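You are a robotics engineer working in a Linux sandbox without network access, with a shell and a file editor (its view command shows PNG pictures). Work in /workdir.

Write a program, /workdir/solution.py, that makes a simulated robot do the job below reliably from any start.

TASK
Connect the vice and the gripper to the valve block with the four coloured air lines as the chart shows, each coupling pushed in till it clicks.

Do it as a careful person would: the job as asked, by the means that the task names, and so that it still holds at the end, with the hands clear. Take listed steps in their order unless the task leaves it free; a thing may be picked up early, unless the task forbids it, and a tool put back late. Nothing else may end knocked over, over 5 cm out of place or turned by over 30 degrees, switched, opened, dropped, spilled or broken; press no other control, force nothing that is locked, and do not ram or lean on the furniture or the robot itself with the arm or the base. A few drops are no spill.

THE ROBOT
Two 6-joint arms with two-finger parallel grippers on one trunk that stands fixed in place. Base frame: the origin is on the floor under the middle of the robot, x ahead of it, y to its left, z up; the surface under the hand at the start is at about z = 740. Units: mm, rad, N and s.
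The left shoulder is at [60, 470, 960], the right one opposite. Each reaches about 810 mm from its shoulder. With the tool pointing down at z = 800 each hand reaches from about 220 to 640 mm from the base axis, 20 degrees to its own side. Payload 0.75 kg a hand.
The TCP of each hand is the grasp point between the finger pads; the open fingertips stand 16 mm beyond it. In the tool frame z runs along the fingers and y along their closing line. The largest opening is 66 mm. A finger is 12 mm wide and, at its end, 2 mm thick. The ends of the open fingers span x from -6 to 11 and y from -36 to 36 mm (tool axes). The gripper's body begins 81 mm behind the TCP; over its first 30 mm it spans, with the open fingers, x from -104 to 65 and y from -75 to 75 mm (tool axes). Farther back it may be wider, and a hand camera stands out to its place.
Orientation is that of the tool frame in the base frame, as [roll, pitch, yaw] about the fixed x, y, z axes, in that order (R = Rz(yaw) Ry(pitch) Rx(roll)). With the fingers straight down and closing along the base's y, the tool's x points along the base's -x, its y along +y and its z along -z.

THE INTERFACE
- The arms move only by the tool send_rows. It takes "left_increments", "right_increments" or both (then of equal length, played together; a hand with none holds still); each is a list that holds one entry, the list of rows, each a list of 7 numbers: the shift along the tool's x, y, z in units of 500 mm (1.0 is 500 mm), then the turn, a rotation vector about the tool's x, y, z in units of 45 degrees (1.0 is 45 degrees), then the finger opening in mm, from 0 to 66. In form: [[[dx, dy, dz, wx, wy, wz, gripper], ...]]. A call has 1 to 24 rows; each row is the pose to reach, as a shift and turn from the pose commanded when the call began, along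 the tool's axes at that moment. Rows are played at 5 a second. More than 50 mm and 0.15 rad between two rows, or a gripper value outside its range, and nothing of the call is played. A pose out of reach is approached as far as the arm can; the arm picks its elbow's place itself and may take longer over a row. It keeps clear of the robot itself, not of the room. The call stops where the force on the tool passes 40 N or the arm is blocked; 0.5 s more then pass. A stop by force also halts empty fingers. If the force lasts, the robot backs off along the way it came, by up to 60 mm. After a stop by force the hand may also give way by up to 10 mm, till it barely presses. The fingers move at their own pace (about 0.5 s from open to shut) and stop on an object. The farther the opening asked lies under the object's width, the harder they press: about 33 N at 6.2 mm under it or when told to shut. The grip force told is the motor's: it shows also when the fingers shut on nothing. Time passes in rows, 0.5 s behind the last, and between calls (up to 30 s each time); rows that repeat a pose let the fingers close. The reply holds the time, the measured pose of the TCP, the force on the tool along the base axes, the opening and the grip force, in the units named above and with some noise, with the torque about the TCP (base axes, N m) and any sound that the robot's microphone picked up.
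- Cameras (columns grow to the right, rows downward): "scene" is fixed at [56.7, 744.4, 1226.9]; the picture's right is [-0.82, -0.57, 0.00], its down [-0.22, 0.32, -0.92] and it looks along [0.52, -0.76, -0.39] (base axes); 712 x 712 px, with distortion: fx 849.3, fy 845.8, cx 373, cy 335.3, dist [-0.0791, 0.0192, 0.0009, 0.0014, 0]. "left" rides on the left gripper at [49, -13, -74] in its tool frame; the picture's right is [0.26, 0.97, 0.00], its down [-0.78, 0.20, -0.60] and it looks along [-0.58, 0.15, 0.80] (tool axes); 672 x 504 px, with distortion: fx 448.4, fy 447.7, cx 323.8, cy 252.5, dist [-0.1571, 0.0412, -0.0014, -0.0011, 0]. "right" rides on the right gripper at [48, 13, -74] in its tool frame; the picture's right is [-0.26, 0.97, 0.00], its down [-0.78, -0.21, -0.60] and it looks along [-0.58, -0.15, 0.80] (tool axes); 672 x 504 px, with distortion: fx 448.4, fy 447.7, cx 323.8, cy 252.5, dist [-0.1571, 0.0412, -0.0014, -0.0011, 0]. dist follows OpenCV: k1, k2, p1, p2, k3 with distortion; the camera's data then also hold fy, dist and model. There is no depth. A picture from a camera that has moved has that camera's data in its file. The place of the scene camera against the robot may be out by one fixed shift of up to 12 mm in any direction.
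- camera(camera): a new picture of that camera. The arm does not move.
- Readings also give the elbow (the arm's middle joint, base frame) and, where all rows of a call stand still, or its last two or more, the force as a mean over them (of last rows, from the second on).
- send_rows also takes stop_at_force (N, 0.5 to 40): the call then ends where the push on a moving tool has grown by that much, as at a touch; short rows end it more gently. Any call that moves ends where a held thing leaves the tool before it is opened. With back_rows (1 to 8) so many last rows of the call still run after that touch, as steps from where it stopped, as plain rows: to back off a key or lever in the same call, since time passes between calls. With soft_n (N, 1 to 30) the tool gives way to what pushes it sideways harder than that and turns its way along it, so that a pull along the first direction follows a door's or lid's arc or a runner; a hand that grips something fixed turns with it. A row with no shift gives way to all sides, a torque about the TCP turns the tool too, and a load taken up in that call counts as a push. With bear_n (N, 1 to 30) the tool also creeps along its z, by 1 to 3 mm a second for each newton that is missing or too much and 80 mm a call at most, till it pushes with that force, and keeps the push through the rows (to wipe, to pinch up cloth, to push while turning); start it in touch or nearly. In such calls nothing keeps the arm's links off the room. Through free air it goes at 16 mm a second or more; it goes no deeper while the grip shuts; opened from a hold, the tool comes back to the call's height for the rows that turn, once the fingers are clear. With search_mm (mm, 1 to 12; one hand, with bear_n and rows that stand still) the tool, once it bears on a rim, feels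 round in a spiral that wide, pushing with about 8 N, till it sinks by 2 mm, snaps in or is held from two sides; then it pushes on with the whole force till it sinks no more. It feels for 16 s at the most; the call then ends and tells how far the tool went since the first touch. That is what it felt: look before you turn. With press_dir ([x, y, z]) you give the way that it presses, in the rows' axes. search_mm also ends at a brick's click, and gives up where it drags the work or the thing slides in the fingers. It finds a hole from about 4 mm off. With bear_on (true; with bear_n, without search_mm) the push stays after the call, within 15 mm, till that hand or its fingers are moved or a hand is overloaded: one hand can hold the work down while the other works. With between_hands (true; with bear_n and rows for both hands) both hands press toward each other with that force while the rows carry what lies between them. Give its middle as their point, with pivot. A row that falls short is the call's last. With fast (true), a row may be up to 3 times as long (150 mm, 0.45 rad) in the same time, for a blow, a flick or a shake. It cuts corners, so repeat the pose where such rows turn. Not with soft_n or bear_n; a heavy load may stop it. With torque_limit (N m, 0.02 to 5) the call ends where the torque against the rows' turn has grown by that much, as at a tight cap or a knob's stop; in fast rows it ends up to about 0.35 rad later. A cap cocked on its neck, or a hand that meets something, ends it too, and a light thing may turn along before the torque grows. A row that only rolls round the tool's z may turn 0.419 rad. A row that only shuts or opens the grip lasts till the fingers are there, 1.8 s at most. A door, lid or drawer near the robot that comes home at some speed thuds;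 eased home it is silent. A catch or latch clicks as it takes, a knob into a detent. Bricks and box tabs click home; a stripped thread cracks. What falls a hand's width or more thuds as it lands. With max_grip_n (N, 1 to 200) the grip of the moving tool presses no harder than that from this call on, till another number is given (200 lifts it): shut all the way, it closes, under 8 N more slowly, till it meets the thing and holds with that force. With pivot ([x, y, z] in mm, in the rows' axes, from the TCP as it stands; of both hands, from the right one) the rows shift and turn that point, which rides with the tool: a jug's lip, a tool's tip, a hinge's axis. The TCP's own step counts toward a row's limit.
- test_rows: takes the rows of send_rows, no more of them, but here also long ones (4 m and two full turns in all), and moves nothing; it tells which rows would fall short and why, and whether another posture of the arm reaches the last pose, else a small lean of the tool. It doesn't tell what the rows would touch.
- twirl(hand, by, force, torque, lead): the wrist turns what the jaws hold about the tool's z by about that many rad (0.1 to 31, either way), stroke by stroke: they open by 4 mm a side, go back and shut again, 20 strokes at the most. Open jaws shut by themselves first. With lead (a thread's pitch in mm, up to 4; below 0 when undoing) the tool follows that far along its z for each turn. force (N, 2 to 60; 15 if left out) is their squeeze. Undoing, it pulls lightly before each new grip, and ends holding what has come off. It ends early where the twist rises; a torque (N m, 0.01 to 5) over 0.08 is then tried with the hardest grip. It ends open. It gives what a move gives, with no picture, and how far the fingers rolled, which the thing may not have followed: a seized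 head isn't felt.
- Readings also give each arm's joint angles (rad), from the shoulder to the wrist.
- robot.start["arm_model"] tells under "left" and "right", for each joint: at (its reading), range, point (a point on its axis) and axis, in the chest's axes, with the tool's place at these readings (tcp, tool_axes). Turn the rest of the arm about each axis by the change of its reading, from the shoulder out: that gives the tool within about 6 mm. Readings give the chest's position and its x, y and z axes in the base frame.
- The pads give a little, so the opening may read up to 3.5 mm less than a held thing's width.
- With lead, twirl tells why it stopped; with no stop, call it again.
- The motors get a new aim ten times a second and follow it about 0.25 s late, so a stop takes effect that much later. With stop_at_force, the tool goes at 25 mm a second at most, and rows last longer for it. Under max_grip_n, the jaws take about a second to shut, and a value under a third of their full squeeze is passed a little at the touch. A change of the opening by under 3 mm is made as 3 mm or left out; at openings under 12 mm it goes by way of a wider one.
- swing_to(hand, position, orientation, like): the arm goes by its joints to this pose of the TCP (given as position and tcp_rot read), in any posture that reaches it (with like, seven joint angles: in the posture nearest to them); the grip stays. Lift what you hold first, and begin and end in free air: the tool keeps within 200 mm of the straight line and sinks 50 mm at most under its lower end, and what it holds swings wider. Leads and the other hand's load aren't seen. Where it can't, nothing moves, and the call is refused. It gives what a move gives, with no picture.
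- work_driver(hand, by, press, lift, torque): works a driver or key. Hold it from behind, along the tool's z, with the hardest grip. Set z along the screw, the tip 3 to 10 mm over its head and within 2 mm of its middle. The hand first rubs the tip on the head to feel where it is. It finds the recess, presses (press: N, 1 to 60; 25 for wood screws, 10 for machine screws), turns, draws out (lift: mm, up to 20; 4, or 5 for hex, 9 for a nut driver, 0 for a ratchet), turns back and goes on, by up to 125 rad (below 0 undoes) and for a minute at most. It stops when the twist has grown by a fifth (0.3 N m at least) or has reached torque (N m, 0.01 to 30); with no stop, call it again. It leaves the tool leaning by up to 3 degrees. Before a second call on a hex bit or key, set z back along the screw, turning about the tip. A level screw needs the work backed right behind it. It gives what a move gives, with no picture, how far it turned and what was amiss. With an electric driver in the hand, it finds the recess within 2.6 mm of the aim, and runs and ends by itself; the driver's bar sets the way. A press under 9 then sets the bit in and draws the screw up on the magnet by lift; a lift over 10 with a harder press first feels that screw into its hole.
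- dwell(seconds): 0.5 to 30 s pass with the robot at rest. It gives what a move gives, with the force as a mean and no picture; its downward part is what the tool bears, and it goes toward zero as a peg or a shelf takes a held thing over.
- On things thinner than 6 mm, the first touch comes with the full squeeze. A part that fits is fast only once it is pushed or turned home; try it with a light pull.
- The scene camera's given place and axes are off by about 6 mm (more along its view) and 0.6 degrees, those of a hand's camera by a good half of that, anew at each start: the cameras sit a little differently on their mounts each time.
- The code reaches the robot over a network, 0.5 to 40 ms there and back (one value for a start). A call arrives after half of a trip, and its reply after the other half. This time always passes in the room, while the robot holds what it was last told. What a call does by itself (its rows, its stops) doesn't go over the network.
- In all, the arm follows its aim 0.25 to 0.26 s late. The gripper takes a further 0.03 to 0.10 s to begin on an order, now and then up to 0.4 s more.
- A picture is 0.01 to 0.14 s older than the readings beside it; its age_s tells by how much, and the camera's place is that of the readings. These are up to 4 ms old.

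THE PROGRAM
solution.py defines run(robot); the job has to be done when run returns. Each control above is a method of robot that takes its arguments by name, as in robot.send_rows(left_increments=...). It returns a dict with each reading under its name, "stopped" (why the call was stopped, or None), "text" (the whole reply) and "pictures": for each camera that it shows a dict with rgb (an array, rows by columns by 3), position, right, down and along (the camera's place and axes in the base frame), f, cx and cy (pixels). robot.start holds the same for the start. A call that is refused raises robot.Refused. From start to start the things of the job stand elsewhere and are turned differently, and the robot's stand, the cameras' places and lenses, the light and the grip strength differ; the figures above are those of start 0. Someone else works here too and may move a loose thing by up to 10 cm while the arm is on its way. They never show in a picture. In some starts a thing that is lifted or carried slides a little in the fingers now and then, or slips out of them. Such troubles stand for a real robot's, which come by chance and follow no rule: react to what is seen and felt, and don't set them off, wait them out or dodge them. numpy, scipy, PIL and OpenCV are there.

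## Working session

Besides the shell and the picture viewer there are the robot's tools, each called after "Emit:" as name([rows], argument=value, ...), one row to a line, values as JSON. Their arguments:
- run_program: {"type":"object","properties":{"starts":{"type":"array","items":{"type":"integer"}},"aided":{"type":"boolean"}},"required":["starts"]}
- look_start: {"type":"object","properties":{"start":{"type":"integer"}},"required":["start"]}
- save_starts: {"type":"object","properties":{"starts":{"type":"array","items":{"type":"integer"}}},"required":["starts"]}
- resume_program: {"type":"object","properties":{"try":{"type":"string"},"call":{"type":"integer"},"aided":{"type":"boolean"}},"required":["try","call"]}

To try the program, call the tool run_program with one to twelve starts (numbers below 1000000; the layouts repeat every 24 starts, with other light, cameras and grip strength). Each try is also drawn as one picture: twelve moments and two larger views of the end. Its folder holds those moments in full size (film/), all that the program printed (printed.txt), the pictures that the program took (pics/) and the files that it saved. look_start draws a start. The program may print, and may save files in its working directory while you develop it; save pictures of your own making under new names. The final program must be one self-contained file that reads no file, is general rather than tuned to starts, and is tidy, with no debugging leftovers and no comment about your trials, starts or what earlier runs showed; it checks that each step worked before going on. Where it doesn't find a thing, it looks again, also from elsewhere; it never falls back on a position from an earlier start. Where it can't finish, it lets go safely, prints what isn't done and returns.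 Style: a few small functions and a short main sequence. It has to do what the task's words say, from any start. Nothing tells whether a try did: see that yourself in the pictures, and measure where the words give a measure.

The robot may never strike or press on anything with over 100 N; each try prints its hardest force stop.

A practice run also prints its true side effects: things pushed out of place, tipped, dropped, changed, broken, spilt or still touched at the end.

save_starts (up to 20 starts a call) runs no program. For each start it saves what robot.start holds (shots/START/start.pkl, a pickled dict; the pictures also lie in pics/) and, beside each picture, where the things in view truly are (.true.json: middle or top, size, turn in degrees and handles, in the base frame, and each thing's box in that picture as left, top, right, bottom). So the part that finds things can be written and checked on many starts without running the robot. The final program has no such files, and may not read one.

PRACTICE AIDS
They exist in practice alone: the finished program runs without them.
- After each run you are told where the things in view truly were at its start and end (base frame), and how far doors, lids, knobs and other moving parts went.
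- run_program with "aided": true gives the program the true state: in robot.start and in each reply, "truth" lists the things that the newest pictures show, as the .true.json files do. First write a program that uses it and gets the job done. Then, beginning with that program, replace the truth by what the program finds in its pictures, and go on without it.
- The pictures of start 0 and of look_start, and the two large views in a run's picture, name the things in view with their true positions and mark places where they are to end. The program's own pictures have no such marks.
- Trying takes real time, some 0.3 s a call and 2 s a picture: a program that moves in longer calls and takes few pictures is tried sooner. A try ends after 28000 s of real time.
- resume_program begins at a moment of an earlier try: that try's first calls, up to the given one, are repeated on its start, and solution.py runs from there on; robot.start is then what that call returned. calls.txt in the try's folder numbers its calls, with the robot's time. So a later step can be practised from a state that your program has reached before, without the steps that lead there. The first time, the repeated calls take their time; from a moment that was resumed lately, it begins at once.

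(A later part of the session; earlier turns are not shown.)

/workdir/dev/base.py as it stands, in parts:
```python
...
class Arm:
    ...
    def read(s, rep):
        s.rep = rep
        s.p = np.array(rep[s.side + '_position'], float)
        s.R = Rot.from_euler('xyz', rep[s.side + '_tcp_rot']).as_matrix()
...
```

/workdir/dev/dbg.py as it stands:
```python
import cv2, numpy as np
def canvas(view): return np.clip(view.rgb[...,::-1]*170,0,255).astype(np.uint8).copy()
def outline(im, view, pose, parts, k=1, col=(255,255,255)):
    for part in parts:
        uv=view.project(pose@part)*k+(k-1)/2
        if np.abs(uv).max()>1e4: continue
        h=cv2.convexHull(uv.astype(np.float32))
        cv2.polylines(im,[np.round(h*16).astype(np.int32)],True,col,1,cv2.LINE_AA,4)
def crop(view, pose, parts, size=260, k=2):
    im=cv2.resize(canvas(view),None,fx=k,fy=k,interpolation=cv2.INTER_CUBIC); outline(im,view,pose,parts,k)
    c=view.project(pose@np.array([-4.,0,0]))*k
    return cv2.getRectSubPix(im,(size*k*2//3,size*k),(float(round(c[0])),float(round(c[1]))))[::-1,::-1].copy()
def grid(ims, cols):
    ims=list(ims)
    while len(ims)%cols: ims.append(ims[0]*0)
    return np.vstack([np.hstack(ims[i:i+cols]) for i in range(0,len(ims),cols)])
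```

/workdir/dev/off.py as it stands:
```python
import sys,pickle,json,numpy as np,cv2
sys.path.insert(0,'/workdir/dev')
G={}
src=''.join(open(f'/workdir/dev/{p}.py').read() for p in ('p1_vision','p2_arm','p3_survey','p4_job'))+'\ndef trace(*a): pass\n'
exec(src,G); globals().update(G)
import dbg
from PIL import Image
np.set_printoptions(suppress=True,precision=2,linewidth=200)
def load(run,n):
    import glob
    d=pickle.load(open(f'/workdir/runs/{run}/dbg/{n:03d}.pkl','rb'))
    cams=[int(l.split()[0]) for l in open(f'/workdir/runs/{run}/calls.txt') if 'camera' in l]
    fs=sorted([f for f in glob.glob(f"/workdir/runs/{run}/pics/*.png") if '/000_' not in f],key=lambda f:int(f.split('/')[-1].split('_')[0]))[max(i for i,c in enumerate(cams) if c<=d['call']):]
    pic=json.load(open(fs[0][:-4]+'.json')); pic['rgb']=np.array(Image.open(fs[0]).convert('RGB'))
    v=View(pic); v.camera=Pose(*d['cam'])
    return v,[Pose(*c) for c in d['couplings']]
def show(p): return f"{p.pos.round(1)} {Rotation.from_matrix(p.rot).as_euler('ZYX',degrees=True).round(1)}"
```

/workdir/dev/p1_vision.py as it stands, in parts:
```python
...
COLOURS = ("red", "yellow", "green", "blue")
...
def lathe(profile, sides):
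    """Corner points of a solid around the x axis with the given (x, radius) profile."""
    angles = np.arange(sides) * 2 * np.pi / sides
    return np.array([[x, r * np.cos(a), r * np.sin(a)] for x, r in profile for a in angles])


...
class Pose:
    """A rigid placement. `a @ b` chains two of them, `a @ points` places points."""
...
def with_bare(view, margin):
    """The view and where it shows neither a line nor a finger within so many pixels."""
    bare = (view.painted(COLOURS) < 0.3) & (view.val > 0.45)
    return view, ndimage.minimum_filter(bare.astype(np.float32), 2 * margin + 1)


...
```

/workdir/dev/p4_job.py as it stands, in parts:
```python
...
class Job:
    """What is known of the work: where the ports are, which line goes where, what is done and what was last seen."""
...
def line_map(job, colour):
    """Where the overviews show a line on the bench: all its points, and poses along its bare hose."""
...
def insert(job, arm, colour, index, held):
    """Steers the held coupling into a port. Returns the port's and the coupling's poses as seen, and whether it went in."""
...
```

View /workdir/v/a.png

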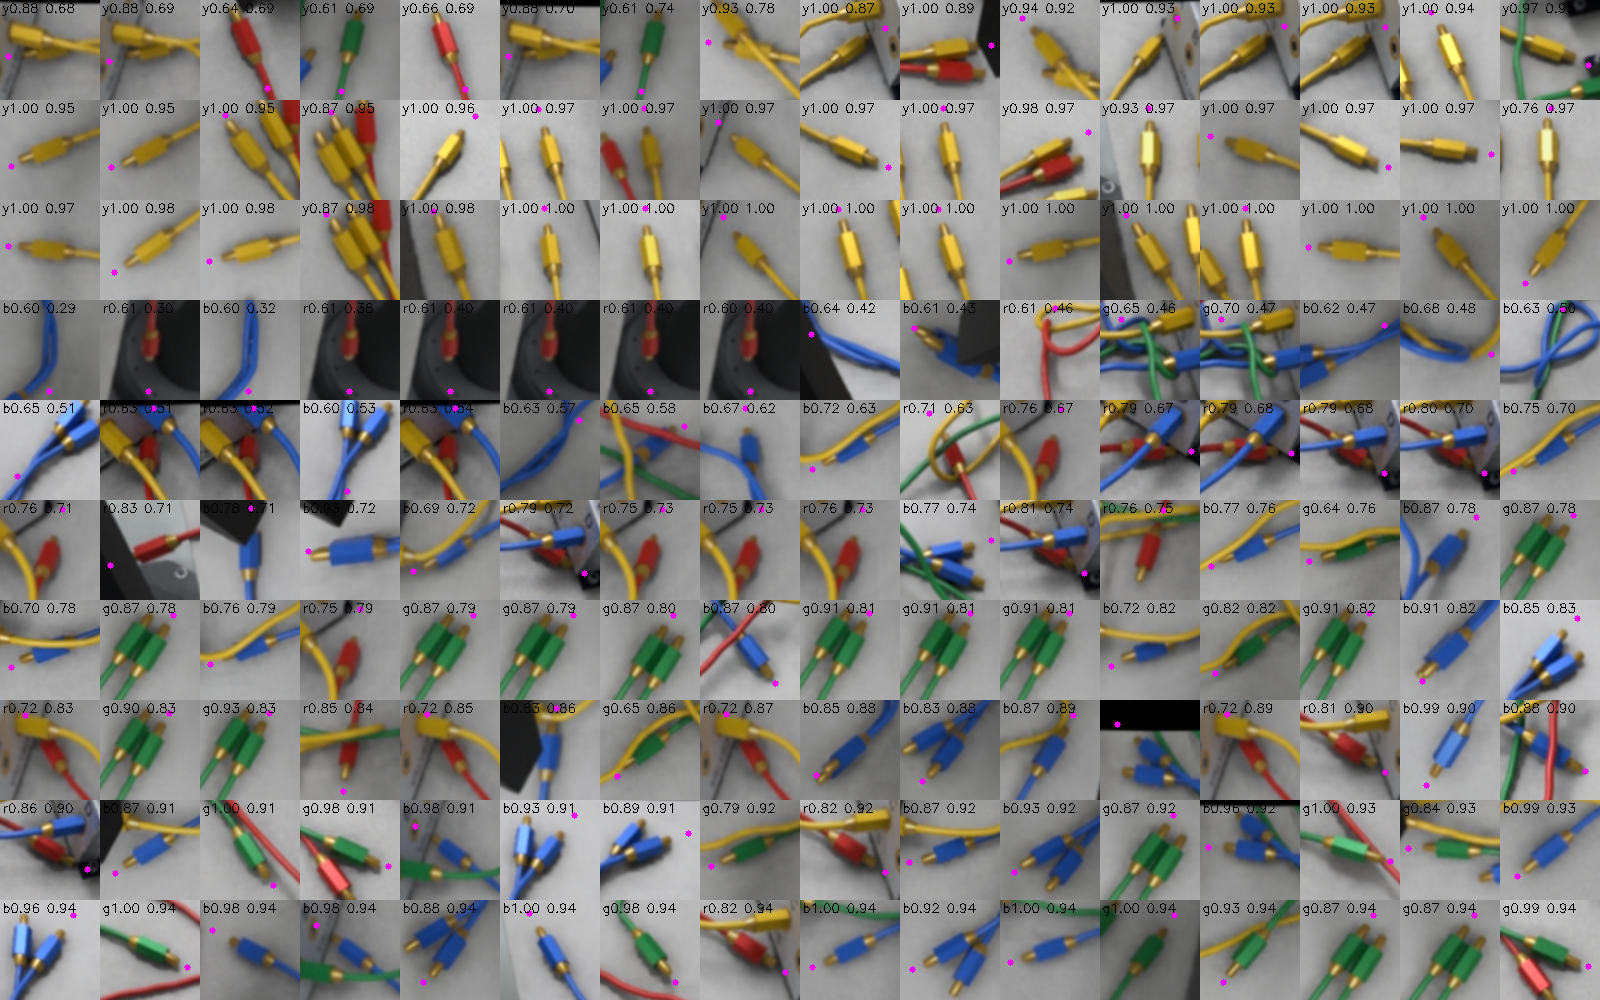

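```bash
cd /workdir; grep -h "^ORDER\|^HAUL" runs/028_start22/log.txt runs/028_start32/log.txt runs/028_start44/log.txt runs/028_start16/log.txt| cut -c1-330; grep -A9 "^HAUL" runs/028_start22/log.txt | sed -n 23,33p | cut -c1-200; python3 - <<'EOF'
import cv2,glob,sys
sys.path.insert(0,'/workdir/dev'); import dbg
ims=[]
for d in sorted(glob.glob('/workdir/runs/02[278]_*')):
    import re
    ns=[int(m.group(1)) for l in open(d+'/log.txt') for m in [re.match(r'  pic (\d+) map',l)] if m]
    row=[]
    for n in ns[:2]+ns[-4:]:
        im=cv2.resize(cv2.imread(f'{d}/dbg/{n:03d}.jpg'),(256,190),interpolation=cv2.INTER_AREA); cv2.putText(im,d.split('start')[1],(200,30),0,0.7,(0,0,255),2); row.append(im)
    ims+=row
cv2.imwrite('/workdir/v/a.png',dbg.grid(ims[24:72],6)); cv2.imwrite('/workdir/v/b.png',dbg.grid(ims[72:],6))
EOF
```

```text
ORDER ['green', 'blue', 'yellow', 'red'] {'red': array([ -68.7, -105.9,  -39. ]), 'yellow': array([-220.7, -154.9,  -39. ]), 'green': array([-147. ,  167.7,  -39. ]), 'blue': array([-105.9,  223.9,  -39. ])}
HAUL 0.0 right [ 404.3 -346.4  755.1] hpr[ 174.5   18.  -180. ] [ 422.5 -642.2  755.1] hpr[-176.   18.  180.]
HAUL 0.0 left [317.  241.2 755.1] hpr[-150.3   18.  -180. ] [436.7 436.4 755.1] hpr[178.9  18.  180. ]
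HAUL 0.16 right [ 261.1 -408.4  754.2] hpr[-13.4  10.  180. ] [ 317.6 -648.   754.2] hpr[ -9.7  10.  180. ]
HAUL 2.1 right [ 390.1 -145.5  756.7] hpr[ -49.5   17.6 -167.4] [ 399.5 -134.6  756.7] hpr[ -54.1   17.6 -167.4]
ORDER ['yellow', 'red', 'green', 'blue'] {'red': array([-184.8, -137.9,  -39. ]), 'yellow': array([-202.7, -168.1,  -39. ]), 'green': array([-173.2,  170.5,  -39. ]), 'blue': array([-106.4,  240.9,  -39. ])}
HAUL 0.0 left [419.2 484.9 755.1] hpr[-172.3   18.  -180. ] [469.  643.  755.1] hpr[-177.7   18.   180. ]
HAUL 0.02 left [356.5 412.3 755.1] hpr[-168.   18. -180.] [364.1 633.1 755.1] hpr[-167.6   18.   180. ]
HAUL 0.4 right [ 291.4 -151.   755.1] hpr[ 21.1  18.  180. ] [ 484.6 -424.4  755.1] hpr[ 52.8  18.  180. ]
HAUL 0.47 left [278.7 227.2 755.1] hpr[ 147.8   18.  -180. ] [461.9 385.9 755.1] hpr[ 98.8  18.  180. ]
ORDER ['yellow', 'green', 'blue', 'red'] {'red': array([ -62.9, -167.2,  -39. ]), 'yellow': array([-191.6, -182.4,  -39. ]), 'green': array([-173.2,  116.4,  -39. ]), 'blue': array([-156.1,  160.6,  -39. ])}
HAUL 0.0 right [ 493.4 -311.1  755.1] hpr[-177.1   18.  -180. ] [ 473.1 -541.3  755.1] hpr[ 177.4   18.  -180. ]
HAUL 0.09 left [328.9 282.3 755.1] hpr[-161.6   18.  -180. ] [484.2 539.  755.1] hpr[176.4  18.  180. ]
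HAUL 0.32 left [408.8 349.1 755.1] hpr[-143.2   18.  -180. ] [379.3 514.9 755.1] hpr[-129.1   18.  -180. ]
HAUL 2.11 left [412.7  10.3 756.7] hpr[ 38.6  17.6 167.4] [452.8 -17.5 756.7] hpr[ 52.4  17.6 167.4]
HAUL 1.48 left [334.3  82.4 756.7] hpr[ -10.    17.6 -167.4] [451.2 375.8 756.7] hpr[-101.7   17.6 -167.4]
ORDER ['yellow', 'green', 'blue', 'red'] {'red': array([-122.3, -177. ,  -39. ]), 'yellow': array([-110.2,  -67.7,  -39. ]), 'green': array([-201.1,  210.2,  -39. ]), 'blue': array([-70.7, 265.9, -39. ])}
HAUL 0.0 left [482.3 407.4 755.1] hpr[ 177.2   18.  -180. ] [487.2 536.3 755.1] hpr[ 176.7   18.  -180. ]
HAUL 0.0 right [ 441.6 -318.6  755.1] hpr[174.8  18.  180. ] [ 381.1 -538.6  755.1] hpr[169.8  18.  180. ]
HAUL 0.02 left [389.5 344.6 755.1] hpr[150.7  18.  180. ] [382.3 532.6 755.1] hpr[164.6  18.  180. ]
HAUL 2.48 left [447.2  25.7 757.4] hpr[-139.4   16.4 -154.9] [467.  429.9 757.4] hpr[  85.6   16.4 -154.9]
HAUL 3.43 left [506.8 103.  757.4] hpr[ 94.4  16.4 154.9] [465.7 352.6 757.4] hpr[-40.4  16.4 154.9]
HAUL 3.43 left [500.7 130.  756.7] hpr[ -74.2   17.6 -167.4] [460.3 351.9 756.7] hpr[ 160.8   17.6 -167.4]
HAUL 2.8 left [463.2  38.4 757.4] hpr[ 23.   16.4 154.9] [465.9 410.5 757.4] hpr[-112.5   16.4  154.9]
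HAUL 2.41 left [484.1  81.1 757.4] hpr[ 80.3  16.4 154.9] [455.4  90.5 757.4] hpr[ 69.1  16.4 154.9]
HAUL 0.16 right [ 261.1 -408.4  754.2] hpr[-13.4  10.  180. ] [ 317.6 -648.   754.2] hpr[ -9.7  10.  180. ]
    mv l t=184.0 [ 290.  380. 1010.] [-40.   0.  -0.] err [-3.1 -1.8  0.4] 0.9 F[ 6.3 -3.4  3.2] w66.0
    mv r t=190.7 [ 269. -410.  868.] [167.   0.  10.] err [ 1.   1.4 -4.2] 0.3 F[ 0.9 -0.9  2.8] w28.1
    mv r t=193.0 [ 265. -409.  776.] [167.   0.  10.] err [-0.1 -0.2  1.3] 0.3 F[1.7 0.  4.5] w28.1
    mv r t=194.3 [ 263. -409.  763.] [167.   0.  10.] err [-0.1 -0.3  0.3] 0.2 F[1.6 0.6 2.9] w28.1
    mv r t=195.3 [ 262. -409.  758.] [167.   0.  10.] err [ 0.2 -0.5  0.9] 0.1 F[ 0.6 -0.6 12.4] w27.7
    mv r t=196.4 [ 262. -409.  759.] [167.  -0.  10.] err [0. 0. 0.] 0.0 F[ 1.1  0.6 -1. ] w28.1
gripped 5.3 31.1
    mv r t=212.2 [ 318. -648.  779.] [-190.    0.   10.] err [ 0.1  6.2 -2.8] 1.0 F[-5.5  4.5  4.2] w5.0
    mv r t=213.4 [ 318. -648.  760.] [-190.    0.   10.] err [1.3 1.8 0.7] 0.4 F[-3.3  5.2  9.3] w5.0
--
```

View /workdir/v/a.png

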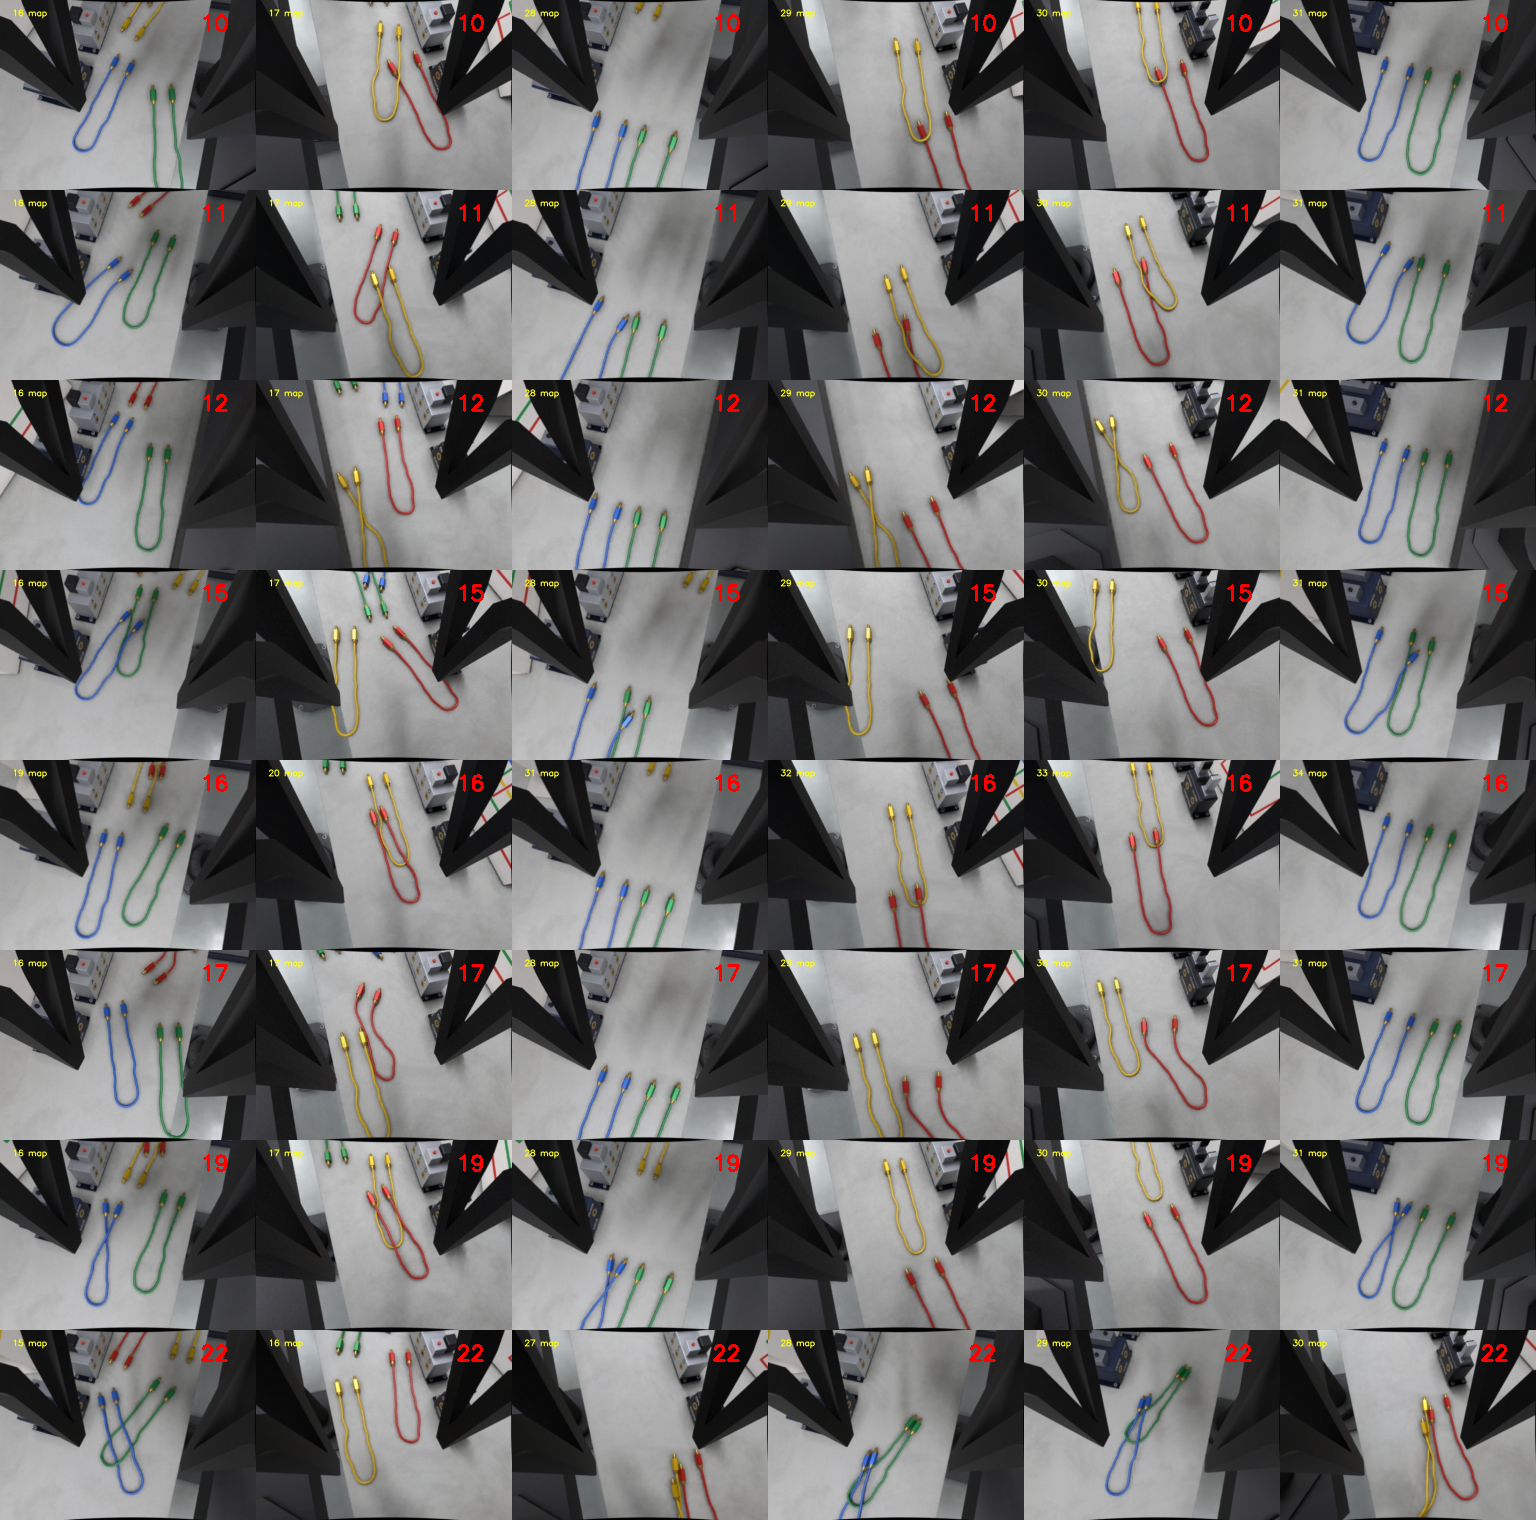

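```bash
cd /workdir; cat > dev/t23.py <<'EOF'
exec(open('/workdir/dev/off.py').read())
import re,glob
from scipy.spatial import KDTree
def crossings(upper, lower):
    if not len(upper) or not len(lower): return 0
    found = KDTree(lower).query(upper[:, None] + lathe([(0, 11)], 24)[:, [1, 2, 0]])[0] < 2
    return np.sum((found[:, :12] & found[:, 12:]).any(1))
for d in sorted(glob.glob('/workdir/runs/02[278]_*')):
    run=d.split('/')[-1]
    ns=[int(m.group(1)) for l in open(d+'/log.txt') for m in [re.match(r'  pic (\d+) map',l)] if m]
    st=pickle.load(open(sorted(glob.glob(d+'/state/*.pkl'))[0],'rb'))
    job=Job([None],Pose(*st['row']),st['wiring']); line=run
    for grp in (ns[:4],ns[-4:]):
        job.views=[with_bare(load(run,n)[0],6) for n in grp]
        P={c:line_map(job,c)[0] for c in COLOURS}
        line+=' | '+' '.join(f"{a[0]}/{b[0]}:{k}" for a in COLOURS for b in COLOURS if a!=b for k in [crossings(P[a],P[b])] if k)
    print(line)
EOF
python3 dev/t23.py
```

```text
022_start2 | g/b:14 | g/b:13
022_start3 |  | 
022_start4 |  | r/y:22 y/r:12
022_start5 | r/y:18 y/r:4 | r/y:14 y/r:19
027_start10 |  | 
027_start11 | b/g:7 | 
027_start12 |  | 
027_start15 |  | g/b:1 b/g:9
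028_start16 |  | 
028_start17 |  | 
028_start19 |  | 
028_start22 | g/b:10 b/g:39 | r/y:53 y/r:37
028_start32 |  | r/y:254 y/r:74
028_start38 |  | 
028_start44 |  | g/b:27
028_start47 |  | 
```

```bash
cd /workdir; python3 - <<'EOF'
p='dev/off.py'; s=open(p).read()
a=s.index("    fs=sorted("); b=s.index("    pic=json.load")
s=s[:a]+'''    fs=sorted([f for f in glob.glob(f"/workdir/runs/{run}/pics/*.png") if '/000_' not in f],key=lambda f:int(f.split('/')[-1].split('_')[0]))
    k=max(i for i,c in enumerate(cams) if c<=d['call'])
    fs=[min(fs[max(0,k-3):k+1],key=lambda f:np.linalg.norm(json.load(open(f[:-4]+'.json'))['position']-d['cam'][0]))] if d['name']=='map' else fs[k:]
'''+s[b:]
open(p,'w').write(s)
EOF
python3 dev/t23.py
```

```text
022_start2 | g/b:14 | g/b:13
022_start3 |  | 
022_start4 |  | r/y:22 y/r:12
022_start5 | r/y:18 y/r:4 | r/y:14 y/r:19
027_start10 | r/y:13 y/r:26 | r/y:5 y/r:20
027_start11 | r/y:2 y/r:7 | r/y:15 y/r:21
027_start12 |  | 
027_start15 |  | b/g:4
028_start16 | r/y:45 y/r:77 | r/y:7 y/r:17
028_start17 | y/r:3 | 
028_start19 | r/y:56 y/r:41 | 
028_start22 | g/b:7 b/g:14 | r/y:24 y/r:18 g/b:6 b/g:14
028_start32 | r/y:11 y/r:26 | r/y:75 y/r:30
028_start38 |  | 
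028_start44 | g/b:6 b/g:12 | g/b:5
028_start47 | r/y:11 y/r:13 | r/y:41 y/r:15
```

```bash
cd /workdir; cat > dev/t24.py <<'EOF'
exec(open('/workdir/dev/off.py').read())
import re,glob
ims=[]
for run,k,(cx,cy) in [('022_start2',0,(400,270)),('022_start5',1,(350,250)),('027_start10',1,(400,230)),('027_start11',1,(380,320)),('027_start15',0,(360,200)),('028_start16',1,(380,230)),('028_start17',1,(330,280)),('028_start19',1,(380,220)),('028_start22',0,(370,300)),('028_start32',1,(310,280)),('028_start44',0,(420,260)),('028_start47',1,(350,280))]:
    d='/workdir/runs/'+run
    ns=[int(m.group(1)) for l in open(d+'/log.txt') for m in [re.match(r'  pic (\d+) map',l)] if m]
    im=cv2.imread(f'{d}/dbg/{ns[k]:03d}.jpg'); im=cv2.getRectSubPix(im,(260,330),(cx,cy)); im=cv2.resize(im,None,fx=1.4,fy=1.4,interpolation=cv2.INTER_CUBIC)
    cv2.putText(im,run[9:],(5,25),0,0.8,(0,0,255),2); ims.append(im)
cv2.imwrite('/workdir/v/a.png',dbg.grid(ims,4))
EOF
python3 dev/t24.py
```

```text
(no output)
```

View /workdir/v/a.png

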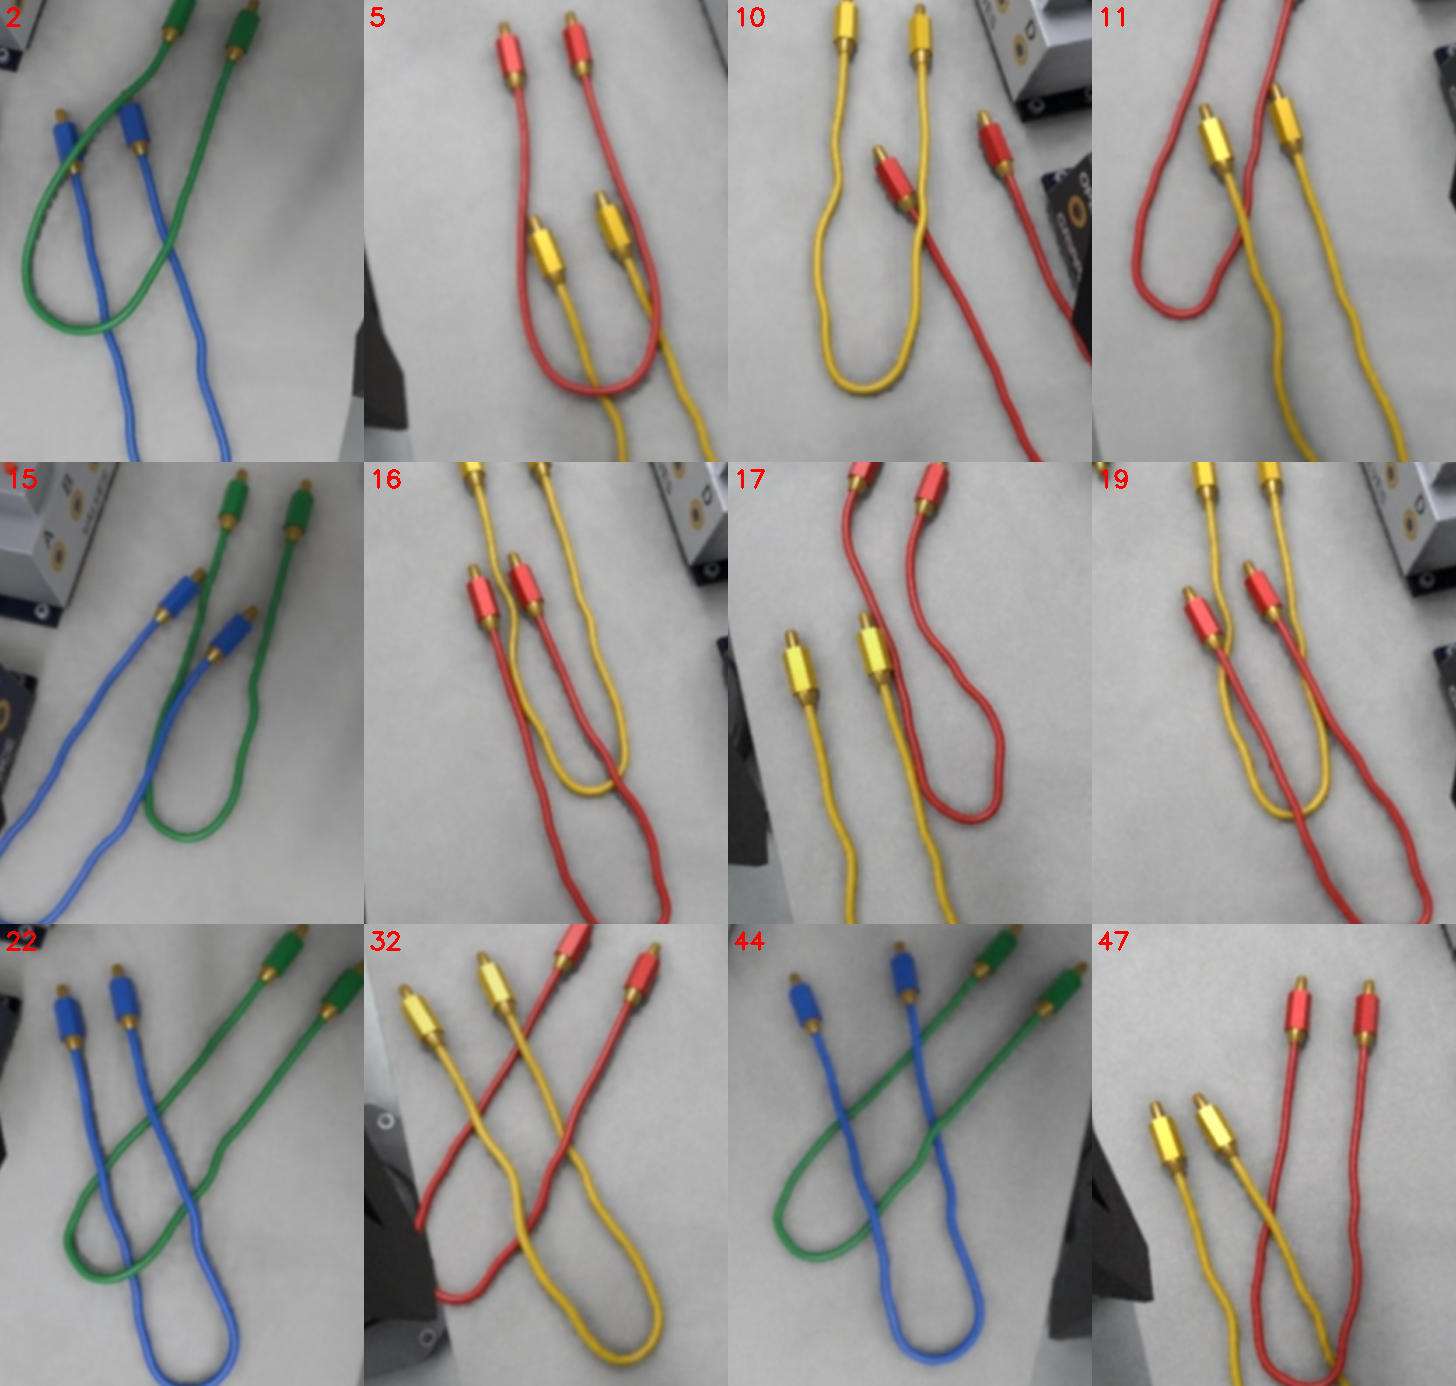

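```bash
cd /workdir; cat dev/xl.py dev/mkx.sh dev/resume.py; ls dev/resume.txt; ls runs/028_start22/state runs/028_start32/state | head -60 | tr '\n' ' '
```

```text
def load(robot, path):
    import pickle, sys
    sys.path.insert(0, '/workdir/dev')
    import tracer
    st = pickle.load(open(path, 'rb'))
    arms = [Arm(robot, "left"), Arm(robot, "right")]
    for arm, d in zip(arms, st['arms']): arm.__dict__.update(d); arm.lead = np.zeros(6)
    job = Job(arms, Pose(*st['row']), st['wiring'])
    job.seated = st['seated']
    return job
#!/bin/bash
cd /workdir && cat dev/p1_vision.py dev/p2_arm.py dev/p3_survey.py dev/p4_job.py dev/p9_dbg.py $1 > solution.py && python3 -m py_compile solution.py && wc -l solution.py


def run(robot):
    import pickle, sys
    sys.path.insert(0, '/workdir/dev')
    import tracer
    st = pickle.load(open(open('/workdir/dev/resume.txt').read().strip(), 'rb'))
    tracer.CALLS[0] = st['call']; tracer.ORDER[:] = st['order']
    arms = [Arm(robot, "left"), Arm(robot, "right")]
    for arm, d in zip(arms, st['arms']): arm.__dict__.update(d)
    job = Job(arms, Pose(*st['row']), st['wiring'])
    job.seated, job.last_arm = st['seated'], arms[st['last']]
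    order = st['order'] or make_room(job)
    trace("order", order)
    for colour, side in order * 2:
        connect_line(job, colour, side)
    for arm in arms:
        park(arm)
    print('missing', [name for index, name in enumerate(PORTS) if index not in job.seated])
runs/028_start22/state: 114.pkl 124.pkl 133.pkl 145.pkl 155.pkl 164.pkl 173.pkl 182.pkl 195.pkl 208.pkl 224.pkl 265.pkl 298.pkl 316.pkl 33.pkl 336.pkl 355.pkl 374.pkl 392.pkl 408.pkl 427.pkl 446.pkl 493.pkl 509.pkl 541.pkl 557.pkl 626.pkl 658.pkl 687.pkl 719.pkl 812.pkl 833.pkl 862.pkl  runs/028_start32/state: 114.pkl 128.pkl 144.pkl 160.pkl 177.pkl 206.pkl 236.pkl 263.pkl 289.pkl 313.pkl 33.pkl 335.pkl 357.pkl 390.pkl 407.pkl 424.pkl 441.pkl 460.pkl 504.pkl 536.pkl 553.pkl 585.pkl 619.pkl 648.pkl ls: cannot access 'dev/resume.txt': No such file or directory
```

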